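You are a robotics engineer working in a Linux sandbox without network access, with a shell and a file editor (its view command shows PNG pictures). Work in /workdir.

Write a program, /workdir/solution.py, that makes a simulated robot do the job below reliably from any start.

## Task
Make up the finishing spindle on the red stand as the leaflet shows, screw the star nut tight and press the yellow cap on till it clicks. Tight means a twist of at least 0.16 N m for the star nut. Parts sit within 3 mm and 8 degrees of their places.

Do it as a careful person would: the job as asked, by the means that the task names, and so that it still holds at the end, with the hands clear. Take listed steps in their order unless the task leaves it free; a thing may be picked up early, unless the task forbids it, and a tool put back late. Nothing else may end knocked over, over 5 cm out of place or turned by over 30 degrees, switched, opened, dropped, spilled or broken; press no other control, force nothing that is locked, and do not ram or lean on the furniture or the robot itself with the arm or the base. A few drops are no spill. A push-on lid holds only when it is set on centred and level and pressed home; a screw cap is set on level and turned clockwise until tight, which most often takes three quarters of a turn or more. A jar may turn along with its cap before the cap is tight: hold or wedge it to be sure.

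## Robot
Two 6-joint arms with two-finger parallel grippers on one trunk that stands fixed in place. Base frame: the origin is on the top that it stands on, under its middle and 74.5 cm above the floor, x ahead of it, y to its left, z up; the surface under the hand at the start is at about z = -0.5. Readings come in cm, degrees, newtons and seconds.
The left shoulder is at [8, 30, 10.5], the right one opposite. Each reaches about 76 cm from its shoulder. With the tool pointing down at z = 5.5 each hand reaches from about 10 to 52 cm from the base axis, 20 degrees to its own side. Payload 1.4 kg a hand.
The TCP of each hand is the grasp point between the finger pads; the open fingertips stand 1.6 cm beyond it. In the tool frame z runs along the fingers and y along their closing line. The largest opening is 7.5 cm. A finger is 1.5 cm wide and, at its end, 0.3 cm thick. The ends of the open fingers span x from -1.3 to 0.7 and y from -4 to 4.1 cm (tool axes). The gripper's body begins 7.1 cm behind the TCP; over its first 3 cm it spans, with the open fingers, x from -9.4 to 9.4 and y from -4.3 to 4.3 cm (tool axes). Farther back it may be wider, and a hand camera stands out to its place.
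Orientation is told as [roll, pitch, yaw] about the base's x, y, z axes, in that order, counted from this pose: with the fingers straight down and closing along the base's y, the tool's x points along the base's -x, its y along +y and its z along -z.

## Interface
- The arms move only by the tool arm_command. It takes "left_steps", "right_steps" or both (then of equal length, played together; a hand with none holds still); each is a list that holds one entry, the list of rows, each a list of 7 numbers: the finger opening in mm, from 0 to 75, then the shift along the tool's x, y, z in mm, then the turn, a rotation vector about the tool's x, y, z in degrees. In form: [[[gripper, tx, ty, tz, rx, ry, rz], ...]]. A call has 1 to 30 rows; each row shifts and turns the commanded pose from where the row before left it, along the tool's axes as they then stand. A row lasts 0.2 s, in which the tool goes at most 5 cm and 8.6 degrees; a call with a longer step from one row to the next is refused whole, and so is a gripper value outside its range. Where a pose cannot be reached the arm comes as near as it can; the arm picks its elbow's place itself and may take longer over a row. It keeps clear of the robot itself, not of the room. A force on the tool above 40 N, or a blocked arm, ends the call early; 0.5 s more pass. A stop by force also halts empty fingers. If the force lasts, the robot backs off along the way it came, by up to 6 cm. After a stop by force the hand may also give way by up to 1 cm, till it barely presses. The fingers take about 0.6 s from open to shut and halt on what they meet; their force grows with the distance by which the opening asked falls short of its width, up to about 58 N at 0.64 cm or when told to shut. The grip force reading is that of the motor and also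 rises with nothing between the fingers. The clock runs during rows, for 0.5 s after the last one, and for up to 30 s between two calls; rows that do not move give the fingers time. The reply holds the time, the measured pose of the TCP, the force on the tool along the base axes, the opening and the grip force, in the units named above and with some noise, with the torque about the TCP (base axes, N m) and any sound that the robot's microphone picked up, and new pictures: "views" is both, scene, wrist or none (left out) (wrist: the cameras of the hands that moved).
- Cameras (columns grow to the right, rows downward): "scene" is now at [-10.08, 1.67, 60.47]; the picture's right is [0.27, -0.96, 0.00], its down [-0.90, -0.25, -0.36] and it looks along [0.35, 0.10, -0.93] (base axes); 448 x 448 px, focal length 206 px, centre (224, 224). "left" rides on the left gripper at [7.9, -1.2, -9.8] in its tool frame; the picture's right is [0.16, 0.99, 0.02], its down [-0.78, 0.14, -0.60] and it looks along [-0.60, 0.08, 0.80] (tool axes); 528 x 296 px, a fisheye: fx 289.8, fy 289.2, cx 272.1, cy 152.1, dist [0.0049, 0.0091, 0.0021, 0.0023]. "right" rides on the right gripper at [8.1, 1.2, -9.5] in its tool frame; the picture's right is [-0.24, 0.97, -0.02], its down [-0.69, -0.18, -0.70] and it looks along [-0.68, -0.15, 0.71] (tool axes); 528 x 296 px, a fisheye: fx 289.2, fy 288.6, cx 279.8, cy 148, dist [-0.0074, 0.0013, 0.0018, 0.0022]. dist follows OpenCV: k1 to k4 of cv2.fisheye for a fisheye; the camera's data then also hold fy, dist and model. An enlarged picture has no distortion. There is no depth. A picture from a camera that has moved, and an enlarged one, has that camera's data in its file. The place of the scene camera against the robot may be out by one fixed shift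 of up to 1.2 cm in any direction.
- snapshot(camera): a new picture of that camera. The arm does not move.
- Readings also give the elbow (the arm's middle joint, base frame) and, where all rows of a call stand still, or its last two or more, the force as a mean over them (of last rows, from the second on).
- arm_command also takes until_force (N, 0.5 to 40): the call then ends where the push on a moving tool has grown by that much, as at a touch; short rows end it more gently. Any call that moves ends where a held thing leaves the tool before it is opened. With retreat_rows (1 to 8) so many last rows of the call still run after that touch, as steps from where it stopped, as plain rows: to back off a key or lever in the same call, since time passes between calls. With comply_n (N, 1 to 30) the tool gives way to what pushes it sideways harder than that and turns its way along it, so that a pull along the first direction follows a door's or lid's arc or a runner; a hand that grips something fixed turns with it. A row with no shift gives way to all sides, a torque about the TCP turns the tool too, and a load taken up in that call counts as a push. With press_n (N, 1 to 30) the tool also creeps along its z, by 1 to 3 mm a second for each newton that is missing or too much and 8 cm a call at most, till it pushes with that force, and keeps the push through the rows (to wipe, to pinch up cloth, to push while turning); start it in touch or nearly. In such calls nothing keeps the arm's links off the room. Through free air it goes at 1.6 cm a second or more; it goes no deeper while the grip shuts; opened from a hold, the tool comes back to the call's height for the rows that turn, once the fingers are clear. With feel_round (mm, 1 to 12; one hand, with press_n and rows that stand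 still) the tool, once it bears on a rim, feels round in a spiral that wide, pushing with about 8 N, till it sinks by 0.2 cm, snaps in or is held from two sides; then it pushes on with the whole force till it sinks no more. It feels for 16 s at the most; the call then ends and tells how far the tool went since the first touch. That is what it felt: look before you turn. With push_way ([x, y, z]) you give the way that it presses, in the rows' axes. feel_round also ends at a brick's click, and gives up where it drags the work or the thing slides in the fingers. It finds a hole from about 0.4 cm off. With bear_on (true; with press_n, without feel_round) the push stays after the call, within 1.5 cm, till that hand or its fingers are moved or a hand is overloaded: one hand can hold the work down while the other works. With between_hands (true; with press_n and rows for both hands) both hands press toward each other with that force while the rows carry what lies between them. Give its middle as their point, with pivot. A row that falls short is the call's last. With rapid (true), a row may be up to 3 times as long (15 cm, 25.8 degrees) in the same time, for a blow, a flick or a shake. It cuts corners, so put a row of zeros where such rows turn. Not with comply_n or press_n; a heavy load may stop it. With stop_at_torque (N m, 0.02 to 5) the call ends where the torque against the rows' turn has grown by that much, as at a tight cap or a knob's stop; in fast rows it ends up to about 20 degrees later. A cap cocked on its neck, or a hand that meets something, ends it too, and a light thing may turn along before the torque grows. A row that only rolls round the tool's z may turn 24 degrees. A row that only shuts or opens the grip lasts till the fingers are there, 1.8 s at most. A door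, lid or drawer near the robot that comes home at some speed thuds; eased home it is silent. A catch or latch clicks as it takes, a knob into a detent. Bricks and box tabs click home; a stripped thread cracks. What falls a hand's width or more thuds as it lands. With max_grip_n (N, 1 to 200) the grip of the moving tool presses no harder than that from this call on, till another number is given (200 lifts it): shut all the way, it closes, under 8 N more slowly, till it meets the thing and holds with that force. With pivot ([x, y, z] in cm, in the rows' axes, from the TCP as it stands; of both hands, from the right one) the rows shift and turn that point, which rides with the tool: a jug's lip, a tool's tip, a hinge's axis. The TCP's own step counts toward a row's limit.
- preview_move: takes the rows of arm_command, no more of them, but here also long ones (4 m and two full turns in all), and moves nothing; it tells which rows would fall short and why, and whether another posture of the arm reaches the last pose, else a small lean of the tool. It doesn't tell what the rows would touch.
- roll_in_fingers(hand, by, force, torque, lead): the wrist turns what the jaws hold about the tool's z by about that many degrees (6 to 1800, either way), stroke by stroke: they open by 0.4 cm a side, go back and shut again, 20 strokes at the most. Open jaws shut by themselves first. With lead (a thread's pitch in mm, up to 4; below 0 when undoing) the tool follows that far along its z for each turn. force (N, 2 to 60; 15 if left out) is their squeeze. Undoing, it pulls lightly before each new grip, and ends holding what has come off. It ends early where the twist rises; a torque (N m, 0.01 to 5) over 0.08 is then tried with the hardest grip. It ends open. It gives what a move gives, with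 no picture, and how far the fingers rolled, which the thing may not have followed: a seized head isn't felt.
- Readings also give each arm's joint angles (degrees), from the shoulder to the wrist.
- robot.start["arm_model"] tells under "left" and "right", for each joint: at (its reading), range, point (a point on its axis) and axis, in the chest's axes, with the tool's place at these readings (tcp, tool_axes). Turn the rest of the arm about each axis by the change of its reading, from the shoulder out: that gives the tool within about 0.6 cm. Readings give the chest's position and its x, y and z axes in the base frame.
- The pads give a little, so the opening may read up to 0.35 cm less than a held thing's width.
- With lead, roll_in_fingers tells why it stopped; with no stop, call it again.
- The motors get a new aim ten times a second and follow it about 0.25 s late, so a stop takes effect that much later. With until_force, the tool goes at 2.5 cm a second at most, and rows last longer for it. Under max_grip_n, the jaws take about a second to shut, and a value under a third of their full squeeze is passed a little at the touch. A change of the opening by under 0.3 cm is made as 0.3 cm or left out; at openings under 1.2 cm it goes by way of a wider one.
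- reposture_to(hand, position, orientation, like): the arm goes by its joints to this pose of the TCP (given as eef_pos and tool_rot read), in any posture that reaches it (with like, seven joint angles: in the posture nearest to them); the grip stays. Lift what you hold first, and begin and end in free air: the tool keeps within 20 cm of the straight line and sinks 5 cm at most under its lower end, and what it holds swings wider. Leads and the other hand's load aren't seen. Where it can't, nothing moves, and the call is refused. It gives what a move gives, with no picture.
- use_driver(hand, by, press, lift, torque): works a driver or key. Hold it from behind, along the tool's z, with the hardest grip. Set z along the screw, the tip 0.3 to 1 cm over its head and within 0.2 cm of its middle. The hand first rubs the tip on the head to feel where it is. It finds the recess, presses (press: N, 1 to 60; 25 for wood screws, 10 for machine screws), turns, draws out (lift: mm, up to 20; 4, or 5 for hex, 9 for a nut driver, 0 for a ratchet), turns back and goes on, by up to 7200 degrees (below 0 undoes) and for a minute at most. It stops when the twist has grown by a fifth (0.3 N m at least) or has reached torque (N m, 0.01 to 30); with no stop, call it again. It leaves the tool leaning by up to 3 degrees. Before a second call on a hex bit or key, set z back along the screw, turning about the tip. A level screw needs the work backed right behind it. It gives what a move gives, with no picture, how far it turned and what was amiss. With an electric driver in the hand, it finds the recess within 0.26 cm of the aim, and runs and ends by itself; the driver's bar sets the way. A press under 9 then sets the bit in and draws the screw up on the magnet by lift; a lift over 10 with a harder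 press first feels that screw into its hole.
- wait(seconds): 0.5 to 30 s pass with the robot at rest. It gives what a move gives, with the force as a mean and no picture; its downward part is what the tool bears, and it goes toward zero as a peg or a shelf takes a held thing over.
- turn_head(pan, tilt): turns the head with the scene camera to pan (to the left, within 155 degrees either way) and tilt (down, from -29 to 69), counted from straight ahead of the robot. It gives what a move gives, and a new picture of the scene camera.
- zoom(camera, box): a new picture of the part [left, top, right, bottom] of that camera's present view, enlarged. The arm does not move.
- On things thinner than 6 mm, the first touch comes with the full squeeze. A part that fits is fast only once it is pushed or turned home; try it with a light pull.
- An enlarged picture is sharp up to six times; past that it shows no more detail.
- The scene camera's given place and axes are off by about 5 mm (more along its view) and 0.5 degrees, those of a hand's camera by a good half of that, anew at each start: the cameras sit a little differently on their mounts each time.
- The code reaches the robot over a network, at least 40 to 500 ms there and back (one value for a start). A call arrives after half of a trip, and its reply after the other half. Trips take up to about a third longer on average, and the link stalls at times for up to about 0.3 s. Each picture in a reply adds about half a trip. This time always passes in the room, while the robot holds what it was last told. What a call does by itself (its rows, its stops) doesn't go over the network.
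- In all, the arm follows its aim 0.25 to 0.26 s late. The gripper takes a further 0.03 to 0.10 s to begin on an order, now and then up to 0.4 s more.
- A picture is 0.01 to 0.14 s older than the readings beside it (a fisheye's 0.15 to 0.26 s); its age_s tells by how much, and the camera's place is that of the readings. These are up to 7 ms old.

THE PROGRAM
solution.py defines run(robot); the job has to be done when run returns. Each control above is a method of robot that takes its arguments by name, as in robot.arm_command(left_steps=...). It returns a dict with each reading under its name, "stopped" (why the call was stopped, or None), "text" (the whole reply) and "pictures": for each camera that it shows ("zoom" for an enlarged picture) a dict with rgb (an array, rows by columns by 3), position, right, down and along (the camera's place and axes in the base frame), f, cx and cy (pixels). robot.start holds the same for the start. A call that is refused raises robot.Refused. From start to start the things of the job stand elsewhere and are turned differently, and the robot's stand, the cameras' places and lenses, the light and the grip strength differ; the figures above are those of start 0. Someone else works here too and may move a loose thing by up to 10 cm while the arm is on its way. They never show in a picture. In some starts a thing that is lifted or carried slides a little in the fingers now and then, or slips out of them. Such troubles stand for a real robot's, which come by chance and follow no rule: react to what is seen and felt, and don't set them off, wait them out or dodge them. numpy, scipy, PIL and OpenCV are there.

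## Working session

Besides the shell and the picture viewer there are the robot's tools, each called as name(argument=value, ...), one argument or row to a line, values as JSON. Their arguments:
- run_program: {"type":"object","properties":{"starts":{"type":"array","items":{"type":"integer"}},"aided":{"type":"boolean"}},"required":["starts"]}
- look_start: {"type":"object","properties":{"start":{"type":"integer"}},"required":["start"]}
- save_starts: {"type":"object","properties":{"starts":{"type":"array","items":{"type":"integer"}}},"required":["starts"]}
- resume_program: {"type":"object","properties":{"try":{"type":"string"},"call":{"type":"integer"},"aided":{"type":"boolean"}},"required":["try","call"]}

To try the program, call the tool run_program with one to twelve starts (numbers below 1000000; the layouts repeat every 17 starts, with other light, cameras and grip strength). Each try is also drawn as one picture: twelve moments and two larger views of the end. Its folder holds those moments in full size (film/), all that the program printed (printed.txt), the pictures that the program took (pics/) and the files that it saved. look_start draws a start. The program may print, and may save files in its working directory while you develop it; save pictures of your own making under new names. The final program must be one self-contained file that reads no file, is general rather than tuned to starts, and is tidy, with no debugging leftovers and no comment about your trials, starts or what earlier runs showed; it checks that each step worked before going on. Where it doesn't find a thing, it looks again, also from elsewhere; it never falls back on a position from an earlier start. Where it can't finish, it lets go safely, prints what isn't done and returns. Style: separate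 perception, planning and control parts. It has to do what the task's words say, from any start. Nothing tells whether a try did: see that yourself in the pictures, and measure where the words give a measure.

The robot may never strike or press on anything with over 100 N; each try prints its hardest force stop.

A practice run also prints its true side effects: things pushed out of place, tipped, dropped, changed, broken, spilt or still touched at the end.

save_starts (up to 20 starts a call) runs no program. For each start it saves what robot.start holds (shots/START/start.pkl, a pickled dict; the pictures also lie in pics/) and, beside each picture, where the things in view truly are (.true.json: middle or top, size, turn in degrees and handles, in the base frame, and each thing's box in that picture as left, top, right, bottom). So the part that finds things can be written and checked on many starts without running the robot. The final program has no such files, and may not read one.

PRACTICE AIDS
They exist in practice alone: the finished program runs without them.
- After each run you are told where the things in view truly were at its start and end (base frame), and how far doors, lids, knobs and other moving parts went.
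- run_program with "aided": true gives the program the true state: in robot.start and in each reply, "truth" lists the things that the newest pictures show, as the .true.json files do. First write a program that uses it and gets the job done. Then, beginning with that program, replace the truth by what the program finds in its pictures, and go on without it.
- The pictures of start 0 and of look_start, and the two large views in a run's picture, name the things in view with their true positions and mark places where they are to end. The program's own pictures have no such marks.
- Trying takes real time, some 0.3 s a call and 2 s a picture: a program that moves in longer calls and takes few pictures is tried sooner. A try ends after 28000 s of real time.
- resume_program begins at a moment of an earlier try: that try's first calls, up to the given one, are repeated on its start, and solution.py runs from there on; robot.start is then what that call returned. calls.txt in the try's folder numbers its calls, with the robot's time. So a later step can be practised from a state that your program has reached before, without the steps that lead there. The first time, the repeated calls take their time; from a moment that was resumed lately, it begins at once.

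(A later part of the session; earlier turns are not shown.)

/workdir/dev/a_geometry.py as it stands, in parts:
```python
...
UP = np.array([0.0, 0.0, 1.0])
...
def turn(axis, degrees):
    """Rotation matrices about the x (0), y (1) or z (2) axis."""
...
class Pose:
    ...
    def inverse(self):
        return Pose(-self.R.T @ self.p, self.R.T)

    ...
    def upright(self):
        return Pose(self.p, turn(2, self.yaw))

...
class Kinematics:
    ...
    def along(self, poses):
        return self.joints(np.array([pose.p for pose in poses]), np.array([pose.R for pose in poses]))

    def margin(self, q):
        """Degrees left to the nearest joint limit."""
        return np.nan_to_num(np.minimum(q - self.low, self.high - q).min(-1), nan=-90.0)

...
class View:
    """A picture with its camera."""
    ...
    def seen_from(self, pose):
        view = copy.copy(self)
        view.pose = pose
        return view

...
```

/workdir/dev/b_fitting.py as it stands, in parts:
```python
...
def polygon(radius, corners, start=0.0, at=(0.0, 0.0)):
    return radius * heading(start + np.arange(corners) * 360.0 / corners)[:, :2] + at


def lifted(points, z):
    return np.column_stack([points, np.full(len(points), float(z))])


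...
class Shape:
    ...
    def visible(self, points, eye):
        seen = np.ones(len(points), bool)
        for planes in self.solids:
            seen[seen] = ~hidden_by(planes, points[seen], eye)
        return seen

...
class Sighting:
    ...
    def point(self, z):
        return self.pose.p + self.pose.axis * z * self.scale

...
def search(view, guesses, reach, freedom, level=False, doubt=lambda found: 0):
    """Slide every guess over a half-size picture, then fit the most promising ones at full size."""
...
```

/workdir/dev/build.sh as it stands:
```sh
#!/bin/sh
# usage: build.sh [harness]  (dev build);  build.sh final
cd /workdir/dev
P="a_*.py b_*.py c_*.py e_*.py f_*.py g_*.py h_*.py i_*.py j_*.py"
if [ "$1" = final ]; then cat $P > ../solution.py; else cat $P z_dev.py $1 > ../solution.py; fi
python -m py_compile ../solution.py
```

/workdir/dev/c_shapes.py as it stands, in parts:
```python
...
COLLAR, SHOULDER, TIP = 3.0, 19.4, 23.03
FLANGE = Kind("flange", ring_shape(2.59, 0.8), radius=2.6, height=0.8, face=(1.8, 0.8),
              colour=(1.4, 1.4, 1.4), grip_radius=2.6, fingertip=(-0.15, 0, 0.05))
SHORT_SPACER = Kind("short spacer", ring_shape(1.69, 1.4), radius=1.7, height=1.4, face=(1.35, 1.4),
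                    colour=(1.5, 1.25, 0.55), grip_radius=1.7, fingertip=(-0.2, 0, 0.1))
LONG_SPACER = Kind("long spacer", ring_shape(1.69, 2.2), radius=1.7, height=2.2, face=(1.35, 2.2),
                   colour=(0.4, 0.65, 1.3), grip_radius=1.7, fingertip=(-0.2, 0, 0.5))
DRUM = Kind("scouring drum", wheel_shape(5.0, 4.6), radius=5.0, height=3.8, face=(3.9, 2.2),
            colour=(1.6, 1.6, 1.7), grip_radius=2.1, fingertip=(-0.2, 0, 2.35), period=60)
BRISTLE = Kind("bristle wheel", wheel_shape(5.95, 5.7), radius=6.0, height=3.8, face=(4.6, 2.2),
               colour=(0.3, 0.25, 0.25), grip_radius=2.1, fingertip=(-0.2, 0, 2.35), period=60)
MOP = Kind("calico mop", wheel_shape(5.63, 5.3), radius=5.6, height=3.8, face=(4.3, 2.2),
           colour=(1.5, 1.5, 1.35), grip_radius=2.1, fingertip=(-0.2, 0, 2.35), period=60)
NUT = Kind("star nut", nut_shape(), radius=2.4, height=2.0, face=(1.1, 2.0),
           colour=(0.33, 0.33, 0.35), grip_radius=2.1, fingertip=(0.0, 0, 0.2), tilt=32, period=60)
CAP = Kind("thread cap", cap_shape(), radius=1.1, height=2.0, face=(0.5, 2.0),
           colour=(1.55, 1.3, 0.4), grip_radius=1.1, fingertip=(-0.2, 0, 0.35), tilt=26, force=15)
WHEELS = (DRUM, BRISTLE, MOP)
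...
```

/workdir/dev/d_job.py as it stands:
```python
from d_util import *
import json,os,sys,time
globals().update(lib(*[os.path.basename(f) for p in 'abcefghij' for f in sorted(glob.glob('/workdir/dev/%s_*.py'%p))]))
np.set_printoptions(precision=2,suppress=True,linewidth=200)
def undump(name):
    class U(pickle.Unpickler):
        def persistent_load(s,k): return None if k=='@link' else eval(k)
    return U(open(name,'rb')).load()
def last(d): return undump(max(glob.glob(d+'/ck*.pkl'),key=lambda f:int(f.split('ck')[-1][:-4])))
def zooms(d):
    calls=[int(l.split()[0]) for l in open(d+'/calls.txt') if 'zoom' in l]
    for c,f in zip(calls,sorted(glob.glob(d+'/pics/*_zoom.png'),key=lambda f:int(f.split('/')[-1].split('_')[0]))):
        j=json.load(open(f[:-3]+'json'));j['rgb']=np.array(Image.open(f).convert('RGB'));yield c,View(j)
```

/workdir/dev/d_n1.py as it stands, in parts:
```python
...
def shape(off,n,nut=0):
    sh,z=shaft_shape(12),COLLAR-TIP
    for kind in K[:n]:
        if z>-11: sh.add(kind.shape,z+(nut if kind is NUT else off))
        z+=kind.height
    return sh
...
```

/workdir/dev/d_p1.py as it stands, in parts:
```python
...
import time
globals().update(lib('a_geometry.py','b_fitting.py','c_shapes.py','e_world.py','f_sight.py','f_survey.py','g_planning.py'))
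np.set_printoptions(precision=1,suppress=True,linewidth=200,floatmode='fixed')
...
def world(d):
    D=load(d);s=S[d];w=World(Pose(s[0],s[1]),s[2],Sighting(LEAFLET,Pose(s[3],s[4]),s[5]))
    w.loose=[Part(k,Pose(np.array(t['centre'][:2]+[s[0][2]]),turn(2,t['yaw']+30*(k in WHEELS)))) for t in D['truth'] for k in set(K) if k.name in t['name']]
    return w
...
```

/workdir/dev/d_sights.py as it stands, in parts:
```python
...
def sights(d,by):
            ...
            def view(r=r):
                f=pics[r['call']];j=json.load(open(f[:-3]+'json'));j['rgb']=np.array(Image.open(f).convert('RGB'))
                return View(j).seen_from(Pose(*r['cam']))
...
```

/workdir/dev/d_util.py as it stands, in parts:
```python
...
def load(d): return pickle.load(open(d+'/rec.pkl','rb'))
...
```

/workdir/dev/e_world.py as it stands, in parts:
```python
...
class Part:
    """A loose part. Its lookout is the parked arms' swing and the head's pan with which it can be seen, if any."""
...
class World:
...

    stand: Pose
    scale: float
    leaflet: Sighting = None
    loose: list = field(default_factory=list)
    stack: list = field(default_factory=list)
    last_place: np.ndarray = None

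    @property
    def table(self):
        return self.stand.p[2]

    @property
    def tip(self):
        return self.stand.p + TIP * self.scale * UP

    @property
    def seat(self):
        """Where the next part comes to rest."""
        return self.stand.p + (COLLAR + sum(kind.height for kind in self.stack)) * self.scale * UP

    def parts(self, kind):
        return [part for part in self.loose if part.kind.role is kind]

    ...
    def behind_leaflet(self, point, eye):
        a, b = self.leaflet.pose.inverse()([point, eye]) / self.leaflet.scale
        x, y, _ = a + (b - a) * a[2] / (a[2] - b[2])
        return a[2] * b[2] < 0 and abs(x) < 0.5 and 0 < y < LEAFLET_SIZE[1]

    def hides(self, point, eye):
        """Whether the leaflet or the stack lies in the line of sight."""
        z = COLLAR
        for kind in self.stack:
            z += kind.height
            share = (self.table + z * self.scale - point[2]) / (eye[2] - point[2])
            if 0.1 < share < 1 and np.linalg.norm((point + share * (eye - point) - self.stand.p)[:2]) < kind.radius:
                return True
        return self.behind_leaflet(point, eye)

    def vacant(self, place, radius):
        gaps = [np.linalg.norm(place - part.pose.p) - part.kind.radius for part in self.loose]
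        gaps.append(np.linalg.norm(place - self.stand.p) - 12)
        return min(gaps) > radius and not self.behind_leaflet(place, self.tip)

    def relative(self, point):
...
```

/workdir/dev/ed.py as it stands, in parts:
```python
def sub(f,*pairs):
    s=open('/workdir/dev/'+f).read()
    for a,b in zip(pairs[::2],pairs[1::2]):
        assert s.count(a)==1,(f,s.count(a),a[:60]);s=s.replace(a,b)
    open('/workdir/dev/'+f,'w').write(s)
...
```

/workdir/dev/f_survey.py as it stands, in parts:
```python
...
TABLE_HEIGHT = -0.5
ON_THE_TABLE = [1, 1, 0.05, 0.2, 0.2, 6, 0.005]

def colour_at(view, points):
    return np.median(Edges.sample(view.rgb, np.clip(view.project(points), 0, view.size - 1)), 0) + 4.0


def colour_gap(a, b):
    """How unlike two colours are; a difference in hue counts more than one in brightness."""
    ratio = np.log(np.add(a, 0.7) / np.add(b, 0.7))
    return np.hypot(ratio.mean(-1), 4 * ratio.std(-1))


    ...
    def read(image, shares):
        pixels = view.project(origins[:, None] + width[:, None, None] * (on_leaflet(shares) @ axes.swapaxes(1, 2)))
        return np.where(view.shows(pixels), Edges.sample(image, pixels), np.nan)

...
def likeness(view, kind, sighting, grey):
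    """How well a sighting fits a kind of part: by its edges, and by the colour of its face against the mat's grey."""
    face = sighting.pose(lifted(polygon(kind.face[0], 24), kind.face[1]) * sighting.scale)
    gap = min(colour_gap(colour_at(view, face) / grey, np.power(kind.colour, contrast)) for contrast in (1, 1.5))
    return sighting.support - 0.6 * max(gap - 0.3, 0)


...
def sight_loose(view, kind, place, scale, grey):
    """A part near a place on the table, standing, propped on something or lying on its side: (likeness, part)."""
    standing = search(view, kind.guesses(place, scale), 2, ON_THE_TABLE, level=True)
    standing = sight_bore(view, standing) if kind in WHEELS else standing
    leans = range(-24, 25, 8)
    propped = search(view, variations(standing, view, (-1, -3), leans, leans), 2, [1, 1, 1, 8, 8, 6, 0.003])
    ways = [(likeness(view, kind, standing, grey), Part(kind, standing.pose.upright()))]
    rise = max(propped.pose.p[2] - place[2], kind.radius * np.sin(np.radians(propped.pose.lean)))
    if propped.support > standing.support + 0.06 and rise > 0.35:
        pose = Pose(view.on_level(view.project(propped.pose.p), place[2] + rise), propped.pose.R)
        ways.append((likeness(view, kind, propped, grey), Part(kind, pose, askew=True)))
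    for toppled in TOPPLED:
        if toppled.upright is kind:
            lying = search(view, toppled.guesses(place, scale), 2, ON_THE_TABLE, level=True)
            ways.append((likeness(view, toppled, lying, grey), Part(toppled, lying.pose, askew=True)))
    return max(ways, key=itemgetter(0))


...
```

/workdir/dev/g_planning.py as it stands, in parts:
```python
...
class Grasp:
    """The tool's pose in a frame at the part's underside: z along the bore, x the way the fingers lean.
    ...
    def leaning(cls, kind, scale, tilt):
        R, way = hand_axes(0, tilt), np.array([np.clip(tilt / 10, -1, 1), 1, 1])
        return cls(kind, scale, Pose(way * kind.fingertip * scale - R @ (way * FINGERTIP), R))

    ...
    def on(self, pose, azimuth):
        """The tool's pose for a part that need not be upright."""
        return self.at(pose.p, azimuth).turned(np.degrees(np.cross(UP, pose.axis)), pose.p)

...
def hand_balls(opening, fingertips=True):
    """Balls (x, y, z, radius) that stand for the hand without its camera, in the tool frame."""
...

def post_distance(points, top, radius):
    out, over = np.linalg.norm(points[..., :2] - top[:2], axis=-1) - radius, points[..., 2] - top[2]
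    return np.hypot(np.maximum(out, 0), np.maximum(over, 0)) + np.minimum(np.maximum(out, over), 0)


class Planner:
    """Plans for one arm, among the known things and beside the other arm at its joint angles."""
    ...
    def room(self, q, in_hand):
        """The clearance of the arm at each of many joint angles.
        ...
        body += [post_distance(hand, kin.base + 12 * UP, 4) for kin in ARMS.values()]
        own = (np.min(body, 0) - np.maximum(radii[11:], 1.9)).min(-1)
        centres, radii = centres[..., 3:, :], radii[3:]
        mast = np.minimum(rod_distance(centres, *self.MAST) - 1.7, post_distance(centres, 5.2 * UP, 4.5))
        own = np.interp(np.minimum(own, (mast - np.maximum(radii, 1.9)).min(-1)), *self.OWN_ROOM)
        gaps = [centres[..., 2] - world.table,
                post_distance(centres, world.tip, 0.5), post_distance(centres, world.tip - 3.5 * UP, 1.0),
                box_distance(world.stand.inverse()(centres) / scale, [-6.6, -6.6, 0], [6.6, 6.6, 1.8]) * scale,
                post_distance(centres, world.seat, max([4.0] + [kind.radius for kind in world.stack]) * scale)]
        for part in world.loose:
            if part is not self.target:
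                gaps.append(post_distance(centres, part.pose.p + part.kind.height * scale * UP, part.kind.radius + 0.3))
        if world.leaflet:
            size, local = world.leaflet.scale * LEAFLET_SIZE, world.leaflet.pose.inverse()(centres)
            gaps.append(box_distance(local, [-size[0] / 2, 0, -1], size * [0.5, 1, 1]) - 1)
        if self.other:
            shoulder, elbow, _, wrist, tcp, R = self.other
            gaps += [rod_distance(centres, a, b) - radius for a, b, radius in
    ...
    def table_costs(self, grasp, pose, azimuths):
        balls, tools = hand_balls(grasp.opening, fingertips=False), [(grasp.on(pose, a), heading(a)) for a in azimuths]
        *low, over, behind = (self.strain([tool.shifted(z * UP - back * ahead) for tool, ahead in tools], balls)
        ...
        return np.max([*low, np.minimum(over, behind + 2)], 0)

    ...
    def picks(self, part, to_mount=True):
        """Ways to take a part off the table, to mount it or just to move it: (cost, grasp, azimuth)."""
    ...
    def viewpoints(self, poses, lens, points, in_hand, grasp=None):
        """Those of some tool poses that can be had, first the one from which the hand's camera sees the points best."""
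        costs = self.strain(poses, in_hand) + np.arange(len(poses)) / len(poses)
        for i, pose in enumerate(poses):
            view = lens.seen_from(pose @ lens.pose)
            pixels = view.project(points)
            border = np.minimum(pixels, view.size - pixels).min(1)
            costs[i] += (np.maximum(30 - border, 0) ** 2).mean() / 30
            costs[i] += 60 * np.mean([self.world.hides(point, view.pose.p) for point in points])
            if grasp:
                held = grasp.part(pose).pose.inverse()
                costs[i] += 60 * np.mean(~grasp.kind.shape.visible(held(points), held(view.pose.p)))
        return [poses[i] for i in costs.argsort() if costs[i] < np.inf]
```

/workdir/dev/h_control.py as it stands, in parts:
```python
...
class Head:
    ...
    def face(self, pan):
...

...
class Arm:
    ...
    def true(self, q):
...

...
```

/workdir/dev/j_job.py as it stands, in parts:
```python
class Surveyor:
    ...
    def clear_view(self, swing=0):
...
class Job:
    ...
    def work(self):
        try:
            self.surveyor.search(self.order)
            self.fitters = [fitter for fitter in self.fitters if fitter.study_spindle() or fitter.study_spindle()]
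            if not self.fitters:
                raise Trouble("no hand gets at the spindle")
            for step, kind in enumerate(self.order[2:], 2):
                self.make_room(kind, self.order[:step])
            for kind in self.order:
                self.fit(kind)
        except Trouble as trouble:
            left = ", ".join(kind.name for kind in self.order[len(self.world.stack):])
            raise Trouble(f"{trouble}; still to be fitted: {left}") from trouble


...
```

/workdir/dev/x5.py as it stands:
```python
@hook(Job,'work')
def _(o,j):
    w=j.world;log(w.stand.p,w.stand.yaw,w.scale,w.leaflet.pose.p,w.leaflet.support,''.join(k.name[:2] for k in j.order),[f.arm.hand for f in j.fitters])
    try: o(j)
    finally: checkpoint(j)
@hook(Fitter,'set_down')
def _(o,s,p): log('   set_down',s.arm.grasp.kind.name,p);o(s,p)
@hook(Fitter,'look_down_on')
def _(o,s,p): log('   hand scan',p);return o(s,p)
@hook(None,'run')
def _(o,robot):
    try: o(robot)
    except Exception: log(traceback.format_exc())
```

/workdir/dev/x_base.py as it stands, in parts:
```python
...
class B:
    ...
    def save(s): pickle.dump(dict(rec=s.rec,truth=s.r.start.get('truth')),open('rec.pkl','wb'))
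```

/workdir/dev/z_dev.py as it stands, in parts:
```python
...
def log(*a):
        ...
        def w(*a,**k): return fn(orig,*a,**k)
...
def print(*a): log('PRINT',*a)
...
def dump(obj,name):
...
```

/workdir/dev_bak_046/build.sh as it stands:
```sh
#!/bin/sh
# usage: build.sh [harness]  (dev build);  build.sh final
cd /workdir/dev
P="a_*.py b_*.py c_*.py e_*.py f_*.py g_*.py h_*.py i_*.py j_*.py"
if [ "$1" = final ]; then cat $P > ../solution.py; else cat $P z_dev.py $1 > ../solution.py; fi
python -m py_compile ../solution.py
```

View /workdir/pics/ends.png

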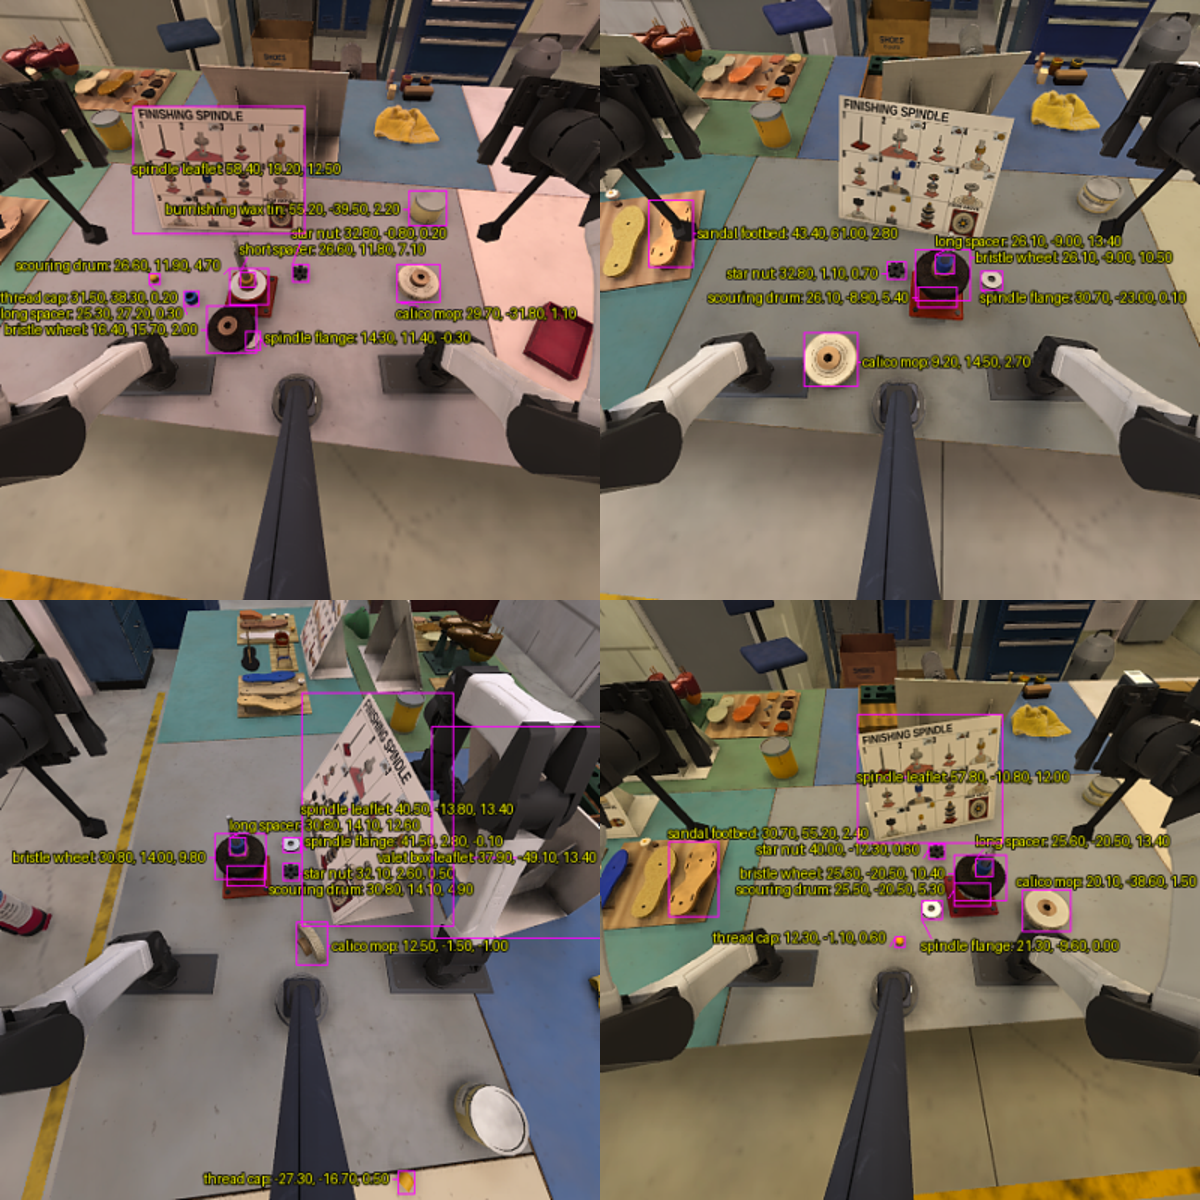

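```bash
cd /workdir/dev && cat > d_u2.py <<'EOF'
from d_job import *
j=last('../runs/053_start527');w=j.world;p=w.parts(NUT)[0];f=j.fitters[0]
pl=Planner(w,f.arm.hand,f.other.true(f.other.goal),p)
az=np.arange(-170,100,10.)+3.7
print(w.stand.yaw);print('    ',*['%4d'%a for a in az])
for tilt in range(-26,80,8):
    g=Grasp.leaning(NUT,w.scale,tilt);balls=hand_balls(g.opening,False)
    q=pl.kin.along([g.on(p.pose,a) for a in az]);r=pl.room(q,balls);m=pl.kin.margin(q);c=pl.table_costs(g,p.pose,az)
    print('%4d'%tilt,*['%4.1f'%x if mm>3 else '   .' for x,mm in zip(r,m)],c.min())
EOF
python d_u2.py
```

```text
95.88642384868412
     -166 -156 -146 -136 -126 -116 -106  -96  -86  -76  -66  -56  -46  -36  -26  -16   -6    3   13   23   33   43   53   63   73   83   93
 -26 -0.9 -0.4 -0.8 -1.3 -1.7 -1.9 -2.0 -2.0    .    .    .    .    .    .    .    .    . -2.2 -1.5 -2.2 -2.6 -3.2 -4.4 -5.1 -6.0 -6.0    . inf
 -18 -1.4 -0.7 -0.6 -1.6 -2.4 -3.2 -3.8 -4.0 -3.9 -3.4 -2.7 -1.9 -1.0 -0.2 -0.6 -0.6 -0.5 -1.2 -1.8 -2.2 -2.4 -3.4 -4.3 -4.8 -6.0 -6.2    . inf
 -10 -1.7 -1.2 -0.6 -1.2 -2.4 -3.6 -4.8 -5.8 -5.9 -5.0 -3.9 -2.6 -1.4 -0.3  0.0 -0.5 -1.1 -1.6 -1.9 -2.1 -2.5 -3.4 -4.1 -4.8 -6.0    .    . inf
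  -2    . -1.5 -1.0 -0.5 -1.9 -3.4 -4.9 -6.4 -7.1 -5.6 -4.1 -2.7 -1.5 -0.7 -0.2 -0.8 -1.3 -1.8 -2.0 -2.0 -2.5 -3.4 -4.0 -5.1 -6.4    .    . inf
   6    . -1.7 -1.3 -0.7 -1.3 -2.8 -4.3 -5.7 -6.4 -5.4 -3.9 -3.0 -1.9 -0.8 -0.6 -1.1 -1.6 -1.9 -2.0 -1.8 -2.6 -3.4 -3.9 -5.4 -6.4    .    . inf
  14    . -1.9 -1.7 -1.3 -0.9 -2.0 -3.4 -4.6 -5.6 -5.8 -4.7 -3.3 -1.9 -0.8 -1.1 -1.6 -1.9 -2.0 -1.9 -1.9 -2.7 -3.2 -4.3 -5.4    .    .    . inf
  22    .    . -2.2 -1.9 -2.1 -2.4 -2.7 -4.1 -5.6 -5.9 -4.5 -3.0 -2.5 -2.2 -1.9 -2.1 -2.2 -2.0 -1.6 -2.2 -2.6 -3.4 -4.3 -4.6    .    .    . inf
  30    .    . -2.5 -2.5 -3.2 -3.9 -3.9 -4.1 -5.6 -6.0 -4.5 -3.9 -3.9 -3.4 -2.6 -2.5 -2.3 -1.8 -1.8 -2.2 -2.7 -3.3 -3.5    .    .    .    . inf
  38    .    .    . -3.0 -3.3 -4.4 -4.7 -4.9 -5.4 -5.8 -5.0 -4.7 -4.7 -3.5 -3.0 -2.8 -2.3 -1.7 -2.0 -2.2 -2.5 -2.6 -2.4    .    .    .    . inf
  46    .    .    .    . -3.6 -4.3 -5.3 -6.0 -6.6 -6.6 -6.3 -5.7 -4.3 -3.8 -3.3 -2.9 -2.1 -2.0 -2.0 -2.0 -1.9 -1.5    .    .    .    .    . inf
  54    .    .    .    . -3.9 -4.7 -5.2 -5.8 -7.1 -7.4 -6.1 -5.2 -4.9 -4.0 -3.6 -2.8 -2.2 -2.0 -1.8 -1.4 -1.1    .    .    .    .    .    . inf
  62    .    .    .    .    . -4.8 -5.8 -6.0 -7.5 -7.9 -6.4 -5.9 -5.2 -4.3 -3.6 -3.2 -3.2 -3.2 -3.2 -3.2 -3.2    .    .    .    .    .    . inf
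  70    .    .    .    .    .    . -6.1 -6.0 -6.8 -7.0 -5.8 -6.4 -5.2 -5.2 -5.2 -5.2 -5.2 -5.2 -5.2 -5.2    .    .    .    .    .    .    . inf
  78    .    .    .    .    .    . -7.2 -7.2 -7.2 -7.2 -7.2    .    .    .    . -7.2 -7.2 -7.2 -7.2 -7.2    .    .    .    .    .    .    . inf
```

```bash
cd /workdir/dev && cat > d_u3.py <<'EOF'
from d_job import *
import re
KINDS={k.name:k for k in (FLANGE,SHORT_SPACER,LONG_SPACER,DRUM,BRISTLE,MOP,NUT,CAP)}
out=[]
for d in sorted(glob.glob('../runs/0[345]*_start*')):
    if int(d[8:11]) not in (35,37,38,46,48,53) or not os.path.exists(d+'/sights.pkl'): continue
    try:
        rec={r['n']:r for r in pickle.load(open(d+'/sights.pkl','rb'))}
        f=min(glob.glob(d+'/ck*.pkl'),key=lambda f:int(f.split('ck')[-1][:-4]))
        class U(pickle.Unpickler):
            def persistent_load(s,k):
                try: return eval(k)
                except: return None
        grey=U(open(f,'rb')).load().surveyor.grey
    except Exception as e: print(d,e);continue
    calls=[int(l.split()[0]) for l in open(d+'/calls.txt') if 'zoom' in l]
    files=dict(zip(calls,sorted(glob.glob(d+'/pics/*_zoom.png'),key=lambda f:int(f.split('/')[-1].split('_')[0]))))
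    first={};seen=set()
    for l in open(d+'/log.txt'):
        m=re.match(r'    sight (\d+) #(\d+)',l)
        if m: c=int(m.group(2));first.setdefault(c,int(m.group(1)))
        m=re.match(r'   close_up (.*?) \[.*like (-?[\d.]+)',l)
        if m and first[c] in rec and c in files:
            k=KINDS[m.group(1)];r=rec[first[c]]
            j=json.load(open(files[c][:-3]+'json'));j['rgb']=np.array(Image.open(files[c]).convert('RGB'));v=View(j).seen_from(Pose(*r['cam']))
            pose=Pose(*r['found']);col=colour_at(v,pose(lifted(polygon(k.face[0],24),k.face[1])*r['scale']))
            local=colour_at(v,pose.p+lifted(polygon(k.radius+2,40),0))
            out.append((d[8:],c,k.name,r['sup'],col,grey,local,pose.p,float(m.group(2))))
pickle.dump(out,open('cols.pkl','wb'))
for n,k in KINDS.items():
    rows=[o for o in out if o[2]==n and o[3]>0.55]
    gaps=np.array([min(colour_gap(o[4]/o[5],np.power(k.colour,c)) for c in (1,1.5)) for o in rows])
    print(n,len(rows),'sup',np.percentile([o[3] for o in rows],[2,10,50]),'gap',np.percentile(gaps,[50,90,98,100]))
    for i in gaps.argsort()[::-1][:4]: o=rows[i];print('    ',o[0],o[1],'%.2f %.2f'%(o[3],gaps[i]),o[4].round(),o[5].round(),o[6].round(),o[7][:2].round())
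EOF
python d_u3.py 2>&1 | head -60
```

```text
flange 314 sup [0.72 0.82 0.87] gap [0.08 0.18 0.25 0.32]
     053_start528 25 0.80 0.32 [142. 145. 142.] [174. 178. 170.] [186. 192. 188.] [46. 22.]
     053_start528 93 0.80 0.32 [143. 146. 144.] [174. 178. 170.] [186. 193. 188.] [48. 23.]
     048_start409 25 0.80 0.28 [140. 144. 115.] [159. 161. 128.] [170. 175. 143.] [48. 23.]
     046_start409 25 0.80 0.28 [141. 143. 116.] [159. 161. 128.] [170. 174. 143.] [48. 23.]
short spacer 138 sup [0.87 0.88 0.89] gap [0.19 0.3  0.69 0.75]
     053_start524 193 0.89 0.75 [259. 259. 177.] [192. 176. 157.] [192. 176. 158.] [16. -5.]
     053_start524 34 0.89 0.75 [259. 259. 177.] [192. 176. 157.] [193. 177. 158.] [16. -4.]
     035_start111 33 0.88 0.69 [259. 259. 174.] [221. 222. 192.] [222. 220. 187.] [11. -0.]
     035_start111 157 0.88 0.69 [259. 259. 174.] [221. 222. 192.] [220. 219. 186.] [11.  0.]
long spacer 113 sup [0.87 0.9  0.91] gap [0.14 0.24 0.31 0.38]
     053_start528 269 0.91 0.38 [ 73.  97. 158.] [174. 178. 170.] [174. 177. 170.] [12. -8.]
     053_start528 23 0.91 0.37 [ 74.  99. 160.] [174. 178. 170.] [178. 180. 173.] [11. -9.]
     048_start409 21 0.91 0.31 [ 68.  81. 131.] [159. 161. 128.] [160. 162. 129.] [13. -7.]
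     048_start409 242 0.91 0.30 [ 66.  80. 130.] [159. 161. 128.] [156. 157. 126.] [12. -8.]
scouring drum 137 sup [0.83 0.85 0.88] gap [0.12 0.23 0.26 0.28]
     053_start527 118 0.88 0.28 [177. 170. 156.] [165. 156. 144.] [151. 143. 131.] [-2. 18.]
     053_start527 16 0.88 0.27 [178. 170. 158.] [165. 156. 144.] [150. 143. 131.] [-1. 18.]
     037_start204 16 0.91 0.26 [192. 180. 188.] [177. 165. 168.] [160. 151. 151.] [-2. 19.]
     046_start204 128 0.91 0.26 [194. 182. 188.] [177. 165. 168.] [161. 151. 152.] [-2. 18.]
bristle wheel 125 sup [0.59 0.62 0.68] gap [0.06 0.09 0.1  0.12]
     053_start523 233 0.71 0.12 [48. 38. 30.] [112. 102.  88.] [118. 111.  99.] [34. 29.]
     053_start523 19 0.71 0.12 [48. 37. 30.] [112. 102.  88.] [119. 111.  99.] [33. 28.]
     037_start209 18 0.72 0.11 [46. 35. 28.] [126. 119. 113.] [125. 120. 115.] [ 39. -49.]
     037_start203 188 0.72 0.10 [36. 30. 24.] [104. 105. 101.] [105. 108. 104.] [33. 29.]
calico mop 108 sup [0.58 0.66 0.73] gap [0.1  0.15 0.23 0.35]
     038_start303 20 0.72 0.35 [259. 259. 259.] [192. 169. 156.] [192. 171. 160.] [ 25. -57.]
     053_start524 20 0.76 0.25 [258. 258. 237.] [192. 176. 157.] [191. 176. 156.] [ 26. -57.]
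     053_start524 322 0.76 0.24 [258. 258. 236.] [192. 176. 157.] [191. 177. 158.] [ 27. -57.]
     035_start106 277 0.79 0.18 [259. 255. 230.] [177. 152. 152.] [181. 155. 154.] [ 16. -63.]
star nut 141 sup [0.62 0.72 0.75] gap [0.04 0.08 0.12 0.14]
     048_start408 423 0.62 0.14 [10. 10. 10.] [126. 127. 119.] [134. 136. 127.] [53.  8.]
     037_start117 430 0.72 0.13 [74. 72. 78.] [174. 167. 156.] [176. 170. 168.] [36. 56.]
     037_start117 405 0.77 0.12 [73. 71. 76.] [174. 167. 156.] [178. 172. 168.] [33. 52.]
     035_start117 26 0.76 0.12 [73. 71. 76.] [174. 167. 156.] [178. 173. 170.] [32. 50.]
thread cap 120 sup [0.65 0.75 0.84] gap [0.22 0.35 0.52 0.83]
     048_start416 883 0.71 0.83 [98. 77. 30.] [172. 168. 138.] [177. 174. 142.] [11.  7.]
     048_start409 889 0.75 0.83 [68. 52.  8.] [159. 161. 128.] [166. 170. 138.] [26. 14.]
     053_start524 24 0.88 0.59 [259. 234. 114.] [192. 176. 157.] [196. 181. 160.] [ 12. -14.]
     035_start111 660 0.81 0.41 [258. 258.  21.] [221. 222. 192.] [222. 226. 194.] [25.  6.]
```

```bash
cd /workdir/dev && grep -h -B4 "close_up.*PROPPED" ../runs/048_start4*/log.txt ../runs/053_start529/log.txt| awk '/sight/{printf "%s ", $NF} /close_up/{print}' | cut -c1-130 | awk '{if ($0 ~ /like 0.[5-9]/) print}' | head -24; cat > d_u4.py <<'EOF'
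from d_job import *
def ck(d,kind):
    for f in sorted(glob.glob(d+'/ck*.pkl'),key=lambda f:int(f.split('ck')[-1][:-4])):
        j=undump(f)
        if len(j.world.stack)==7: return j
def rmap(j,kind,R=16,step=2):
    w=j.world;w.loose=[];rows=[]
    for dx in range(R,-R-1,-step):
        row=''
        for dy in range(R,-R-1,-step):
            pl=w.stand.p+[dx,dy,0]
            if np.abs(w.stand.inverse()(pl)[:2]).max()<6.5*w.scale+kind.radius: row+=' #';continue
            if w.behind_leaflet(pl+0.5*UP,w.tip): row+=' L';continue
            p=Part(kind,Pose(pl,turn(2,np.random.uniform(0,60))))
            n=sum(len(Planner(w,f.arm.hand,None,p).picks(p,False))>0 for f in j.fitters)
            row+=' '+'X.:'[n]
        rows.append(row)
    return rows
if __name__=='__main__':
    maps=[rmap(ck('../runs/053_start%d'%s,NUT),NUT) for s in (527,524,530)]
    for r in zip(*maps): print('   |'.join(r))
EOF
time python d_u4.py
```

```text
0.62 0.62 0.25 0.74    close_up star nut [53.31  8.08 -0.05] yaw 32 like 0.74 PROPPED [-0. -0.  1.]
0.15 0.20 0.64 0.18    close_up star nut [35.54 33.8  -0.05] yaw 29 like 0.64 PROPPED [ 0. -0.  1.]
0.47 0.48 0.18 0.61    close_up star nut [45.7   0.84 -0.16] yaw 46 like 0.61 PROPPED [-0. -0.  1.]
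0.21 0.36 0.65 0.17    close_up star nut [ 18.59 -21.07  -0.16] yaw 6 like 0.65 PROPPED [ 0. -0.  1.]
0.75 0.76 0.57 0.90    close_up thread cap [25.76 13.48 -0.09] yaw 0 like 0.90 PROPPED [0. 0. 1.]
0.50 0.62 0.77 0.47    close_up thread cap [14.83 12.94 -0.1 ] yaw 5 like 0.76 PROPPED [-0. -0.  1.]
0.51 0.57 0.67 0.48    close_up thread cap [66.62 48.87 -0.12] yaw 29 like 0.67 PROPPED [-0.  0.  1.]
0.50 0.55 0.67 0.47    close_up thread cap [66.62 48.87 -0.12] yaw 30 like 0.67 PROPPED [-0.  0.  1.]
0.51 0.57 0.67 0.47    close_up thread cap [66.62 48.87 -0.12] yaw 30 like 0.67 PROPPED [-0.  0.  1.]
0.51 0.57 0.67 0.48    close_up thread cap [66.61 48.87 -0.12] yaw 29 like 0.67 PROPPED [-0.  0.  1.]
0.51 0.58 0.67 0.48    close_up thread cap [66.61 48.87 -0.12] yaw 30 like 0.67 PROPPED [-0.  0.  1.]
0.51 0.57 0.67 0.48    close_up thread cap [66.62 48.87 -0.12] yaw 30 like 0.67 PROPPED [-0.  0.  1.]
0.51 0.56 0.67 0.47    close_up thread cap [66.62 48.87 -0.12] yaw 30 like 0.67 PROPPED [-0.  0.  1.]
0.51 0.56 0.67 0.47    close_up thread cap [66.62 48.87 -0.12] yaw 30 like 0.67 PROPPED [-0.  0.  1.]
0.51 0.58 0.67 0.47    close_up thread cap [66.62 48.87 -0.12] yaw 30 like 0.67 PROPPED [-0.  0.  1.]
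0.17 0.25 0.53 0.16    close_up star nut [38.78 29.51 -0.11] yaw 30 like 0.53 PROPPED [-0.  0.  1.]
0.64 0.65 0.88 0.59    close_up thread cap [42.97 -4.6  -0.19] yaw 54 like 0.88 PROPPED [-0.  0.  1.]
0.65 0.66 0.88 0.60    close_up thread cap [42.97 -4.6  -0.19] yaw 54 like 0.88 PROPPED [-0.  0.  1.]
0.65 0.66 0.88 0.60    close_up thread cap [42.97 -4.6  -0.19] yaw 54 like 0.88 PROPPED [-0.  0.  1.]
0.65 0.66 0.88 0.61    close_up thread cap [42.97 -4.6  -0.19] yaw 54 like 0.88 PROPPED [-0.  0.  1.]
0.65 0.66 0.88 0.60    close_up thread cap [42.97 -4.6  -0.19] yaw 54 like 0.88 PROPPED [-0.  0.  1.]
0.65 0.66 0.88 0.60    close_up thread cap [42.97 -4.6  -0.19] yaw 54 like 0.88 PROPPED [-0.  0.  1.]
0.65 0.66 0.88 0.60    close_up thread cap [42.97 -4.6  -0.19] yaw 54 like 0.88 PROPPED [-0.  0.  1.]
0.65 0.66 0.88 0.60    close_up thread cap [42.97 -4.6  -0.19] yaw 54 like 0.88 PROPPED [-0.  0.  1.]
 . . . . . . . . . . . . . . . . X   | : : : : : : : : . . X X X X X . .   | . . . : : : : : : : : : : : : : :
 . . . . . . . . . . . . . . . . X   | : : : : : : : : : : : : . . . . .   | . . . . : : : : : : : : : : : : :
 . . . . . . . . . . . . . . . . X   | : : : : : : : : : : : : : : . . .   | . . . : : . : : : : : : : : : : :
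 . . . . . . . . . . . . . . . . .   | : : : : : : . . : . . . : . : . .   | . . : . : . . . . : . : : : : : :
 . . . . . . # # # # # # . . . . X   | : : : : # # # # # # # # # : : . .   | . . . . . # # # # # # : : : : : :
 . . . . # # # # # # # # . . . . X   | : : : : # # # # # # # # # . . . .   | . . . . . # # # # # # # # : : : :
 . . . . # # # # # # # # # . . . X   | : : : : # # # # # # # # # . : : .   | . . . . # # # # # # # # # : : : :
 . . . . # # # # # # # # # X . . .   | : : : : # # # # # # # # # . . . :   | . . . . # # # # # # # # # : : : :
 . . . . # # # # # # # # # . . . .   | : : : : # # # # # # # # # . : : :   | : . . . # # # # # # # # # : : : :
 . . . . # # # # # # # # # . . . .   | : : : . # # # # # # # # # . : : :   | : : : . # # # # # # # # # . : : :
 . . . . # # # # # # # # # . . . .   | : : : : # # # # # # # # # . : : :   | : : : . # # # # # # # # # : : : :
 . . . . . # # # # # # # # . . . .   | : : : : # # # # # # # # # : : : .   | : . : : # # # # # # # # : : : : :
 . . . . . # # # # # # . . . . . .   | : : : : # # # # # # # # # : : : :   | : : : : : : # # # # # # : : : : :
 . . . . . . . . . . . . . . . . .   | : : : : : : : : . : : : : : : : .   | : : : : : : : : : : : : : : : : :
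 . . . . . . . . . . . . . . . . .   | : : : : : : : : : : : : : : : . X   | X . : : : : : : : : : : : : : : :
 . . . . . . . . . . . . . . . . .   | : : : : : : : : : : : : : . X X X   | X X X . . : : : : : : : : : : : :
 X X X . . . . . . . . . . . . . .   | : : : : : : : : : : : : : : X X X   | X X X X : : : : : : : : : : : : :
real	0m57.039s
user	0m56.492s
sys	0m0.177s
```

```bash
cd /workdir && python - <<'EOF'
import sys;sys.path.insert(0,'/workdir/dev')
from ed import *
import os;os.chdir('dev')
print(open('ed.py').read())
sub('j_job.py','''            self.surveyor.search(self.order)
''','''            self.surveyor.search(self.order)
            self.surveyor.clear_view()
''')
sub('f_survey.py','''    face = sighting.pose(lifted(polygon(kind.face[0], 24), kind.face[1]) * sighting.scale)
    gap = min(colour_gap(colour_at(view, face) / grey, np.power(kind.colour, contrast)) for contrast in (1, 1.5))
    return sighting.support - 0.6 * max(gap - 0.3, 0)
''','''    face = colour_at(view, sighting.pose(lifted(polygon(kind.face[0], 24), kind.face[1]) * sighting.scale))
    glares = (1, 1.4, 2) if face.max() > WHITE - 10 else (1,)
    gap = min(colour_gap(face / grey, np.minimum(glare * np.power(kind.colour, contrast), WHITE / grey))
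              for glare in glares for contrast in (1, 1.5))
    return sighting.support - 0.6 * max(gap - 0.3, 0)
''','''ON_THE_TABLE = [''','''WHITE = 259.0
ON_THE_TABLE = [''',
'''    ways = [(likeness(view, kind, standing, grey), Part(kind, standing.pose.upright()))]''','''    ways = [(standing, Part(kind, standing.pose.upright()))]''',
'''ways.append((likeness(view, kind, propped, grey), Part(kind, pose, askew=True)))''','''ways.append((propped, Part(kind, pose, askew=True)))''',
'''ways.append((likeness(view, toppled, lying, grey), Part(toppled, lying.pose, askew=True)))
    return max(ways, key=itemgetter(0))''','''ways.append((lying, Part(toppled, lying.pose, askew=True)))
    found, part = max(ways, key=lambda way: way[0].support)
    return likeness(view, part.kind, found, grey), part''')
EOF
grep -n "def colour_gap" -A5 dev/f_survey.py; cat dev/b_fitting.py | sed -n 1,400p | grep -n "def \|class " 
```

```text
def sub(f,*pairs):
    s=open('/workdir/dev/'+f).read()
    for a,b in zip(pairs[::2],pairs[1::2]):
        assert s.count(a)==1,(f,s.count(a),a[:60]);s=s.replace(a,b)
    open('/workdir/dev/'+f,'w').write(s)
def between(f,a,b,new):
    s=open('/workdir/dev/'+f).read();assert s.count(a)==1,(f,a);i=s.index(a);j=s.index(b,i+len(a)) if b else len(s)
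    open('/workdir/dev/'+f,'w').write(s[:i]+new+s[j:])

16:def colour_gap(a, b):
17-    """How unlike two colours are; a difference in hue counts more than one in brightness."""
18-    ratio = np.log(np.add(a, 0.7) / np.add(b, 0.7))
19-    return np.hypot(ratio.mean(-1), 4 * ratio.std(-1))
20-
21-
7:def polygon(radius, corners, start=0.0, at=(0.0, 0.0)):
11:def lifted(points, z):
15:def hidden_by(planes, points, eye):
25:class Shape:
28:    def __init__(self):
31:    def line(self, a, b, count):
36:    def loop(self, corners, z, count):
42:    def circle(self, radius, z, count, at=(0.0, 0.0), arc=(0.0, 360.0)):
49:    def block(self, lower, z0, upper, z1, count=0):
56:    def barrel(self, r0, z0, r1, z1, count=0, at=(0.0, 0.0)):
61:    def add(self, other, z):
67:    def all_edges(self, eye):
80:    def visible(self, points, eye):
86:    def outline(self, eye):
93:class ToppledShape:
96:    def __init__(self, shape, frame):
99:    def outline(self, eye):
108:class Sighting:
116:    def point(self, z):
119:    def nudged(self, step):
124:class Edges:
127:    def __init__(self, view, blur=1.0):
137:    def trace(self, sighting, border=2):
149:    def sample(image, pixels):
156:    def doubled(normals):
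159:    def rated(self, sighting):
166:    def slid(self, sighting, reach, level=False):
188:    def offsets(self, pixels, normals, reach):
204:    def equations(self, sighting, reach):
218:def refine(sighting, pictures, freedom, reaches=(4, 3, 2, 2, 1.5, 1.5)):
231:def best_of(sightings):
235:def search(view, guesses, reach, freedom, level=False, doubt=lambda found: 0):
244:def variations(guess, view, depths=(0,), nods=(0,), leans=(0,), spins=(0,)):
```

```bash
cd /workdir && python - <<'EOF'
import sys;sys.path.insert(0,'/workdir/dev')
from ed import *
sub('g_planning.py','''def post_distance(points, top, radius):
    out, over = np.linalg.norm(points[..., :2] - top[:2], axis=-1) - radius, points[..., 2] - top[2]
''','''def post_distance(points, top, radius, length=100):
    out = np.linalg.norm(points[..., :2] - top[:2], axis=-1) - radius
    over = np.abs(points[..., 2] - top[2] + length / 2) - length / 2
''','''                post_distance(centres, world.seat, max([4.0] + [kind.radius for kind in world.stack]) * scale)]
''','''                post_distance(centres, world.stand.p + COLLAR * UP, 4), post_distance(centres, world.seat, 2.7)]
        gaps += [post_distance(centres, top, kind.radius * scale, kind.height)
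                 for kind, top in zip(world.stack, world.tops) if kind in WHEELS]
''')
sub('e_world.py','''    def parts(self, kind):''','''    @property
    def tops(self):
        """The middle of each stacked part's top."""
        return [self.stand.p + (COLLAR + z) * self.scale * UP for z in np.cumsum([kind.height for kind in self.stack])]

    def parts(self, kind):''','''        z = COLLAR
        for kind in self.stack:
            z += kind.height
            share = (self.table + z * self.scale - point[2]) / (eye[2] - point[2])
            if 0.1 < share < 1 and np.linalg.norm((point + share * (eye - point) - self.stand.p)[:2]) < kind.radius:
''','''        for kind, top in zip(self.stack, self.tops):
            share = (top[2] - point[2]) / (eye[2] - point[2])
            if 0.1 < share < 1 and np.linalg.norm(point + share * (eye - point) - top) < kind.radius:
''')
EOF
cd dev; python d_u2.py | cut -c1-160 | head -9;  python - <<'EOF'
from PIL import Image
Image.open('/workdir/runs/053_start527/s157.jpg').resize((700,700)).save('/workdir/pics/a.png')
EOF
```

```text
95.88642384868412
     -166 -156 -146 -136 -126 -116 -106  -96  -86  -76  -66  -56  -46  -36  -26  -16   -6    3   13   23   33   43   53   63   73   83   93
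 -26 -0.3 -0.2 -0.4 -0.9 -1.3 -1.5 -1.7 -1.6    .    .    .    .    .    .    .    .    . -2.2 -0.9 -1.2 -1.7 -1.9 -2.1 -3.0 -4.5 -5.1    . inf
 -18 -0.4  0.1 -0.3 -1.2 -2.0 -2.8 -3.0 -3.0 -3.0 -3.0 -2.3 -1.5 -0.6 -0.2 -0.6 -0.6 -0.2 -0.3 -0.9 -1.5 -1.5 -1.9 -2.1 -3.6 -5.1 -5.2    . inf
 -10 -0.9 -0.4  0.2 -0.8 -2.0 -2.2 -2.2 -2.9 -3.0 -2.2 -2.2 -2.2 -1.0  0.1  0.7  0.3 -0.2 -0.8 -1.2 -1.5 -1.7 -2.5 -2.9 -4.1 -4.1    .    . inf
  -2    . -0.8 -0.3 -0.3 -1.0 -1.0 -2.0 -3.5 -4.2 -2.7 -1.2 -1.0 -0.8 -0.2  0.3 -0.2 -0.7 -1.0 -1.3 -1.5 -1.9 -2.5 -2.8 -3.2 -3.5    .    . inf
   6    . -1.1 -0.8 -0.4 -1.3 -2.2 -2.2 -2.8 -3.5 -2.5 -2.2 -2.2 -0.9 -0.5 -0.3 -0.7 -1.1 -1.2 -1.3 -1.5 -2.0 -2.6 -2.9 -2.9 -3.5    .    . inf
  14    . -1.4 -1.4 -1.2 -0.9 -2.0 -3.4 -3.6 -3.6 -3.6 -3.3 -1.8 -1.7 -0.8 -1.1 -1.3 -1.4 -1.3 -1.3 -1.5 -2.0 -2.8 -3.0 -3.0    .    .    . inf
  22    .    . -1.8 -1.9 -1.8 -1.7 -2.6 -2.9 -2.9 -3.0 -2.9 -2.9 -1.8 -1.8 -1.9 -1.9 -1.6 -1.3 -1.2 -1.5 -2.3 -2.9 -2.9 -2.9    .    .    . inf
```

View /workdir/pics/a.png

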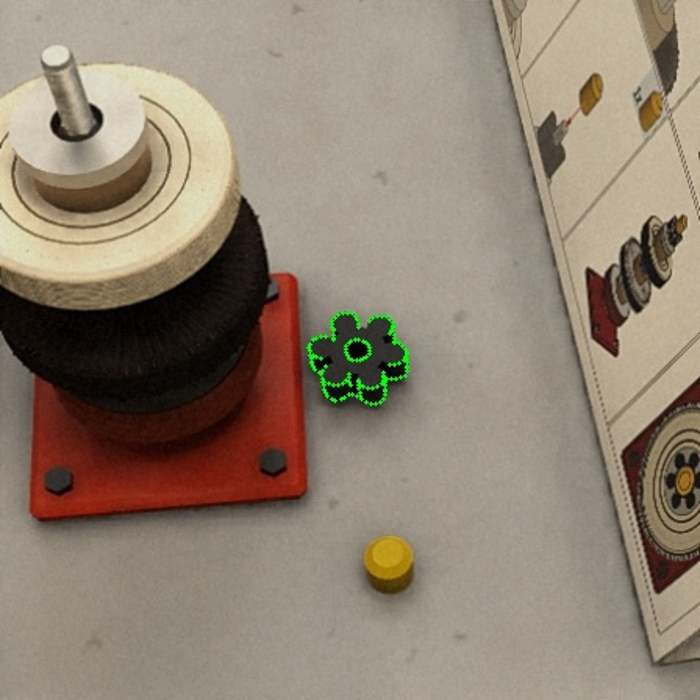

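```bash
cd /workdir && python - <<'EOF'
import sys;sys.path.insert(0,'/workdir/dev')
from ed import *
sub('g_planning.py','''def post_distance(points, top, radius, length=100):
    out = np.linalg.norm(points[..., :2] - top[:2], axis=-1) - radius
    over = np.abs(points[..., 2] - top[2] + length / 2) - length / 2
''','''def post_distance(points, top, radius):
    out, over = np.linalg.norm(points[..., :2] - top[:2], axis=-1) - radius, points[..., 2] - top[2]
''','''                post_distance(centres, world.stand.p + COLLAR * UP, 4), post_distance(centres, world.seat, 2.7)]
        gaps += [post_distance(centres, top, kind.radius * scale, kind.height)
                 for kind, top in zip(world.stack, world.tops) if kind in WHEELS]
''','''                post_distance(centres, world.seat, max([4.0] + [kind.radius for kind in world.stack]) * scale)]
''','''                held = grasp.part(pose).pose.inverse()
                costs[i] += 60 * np.mean(~grasp.kind.shape.visible(held(points), held(view.pose.p)))
''','''                held = grasp.part(pose).pose
                costs[i] += 60 * np.mean(~grasp.kind.shape.visible(*map(held.inverse(), (points, view.pose.p))))
                costs[i] += self.world.crowding(held.p, grasp.kind.radius + 2)
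''','''        """Those of some tool poses that can be had, first the one from which the hand's camera sees the points best."""
''','''        """Those of some tool poses that can be had, best first: with the points in view and no load over a part."""
''')
sub('e_world.py','''    def vacant(self, place, radius):
        gaps = [np.linalg.norm(place - part.pose.p) - part.kind.radius for part in self.loose]
        gaps.append(np.linalg.norm(place - self.stand.p) - 12)
        return min(gaps) > radius and not self.behind_leaflet(place, self.tip)
''','''    def crowding(self, place, radius):
        """How far, in all, loose parts reach into a circle on the table."""
        return sum(max(radius + part.kind.radius - np.linalg.norm((place - part.pose.p)[:2]), 0) for part in self.loose)

    def vacant(self, place, radius):
        by_the_stand = np.linalg.norm(place - self.stand.p) < radius + 12
        return not (by_the_stand or self.crowding(place, radius) or self.behind_leaflet(place, self.tip))
''')
EOF
dev/build.sh x5.py && echo ok
```

```text
ok
```

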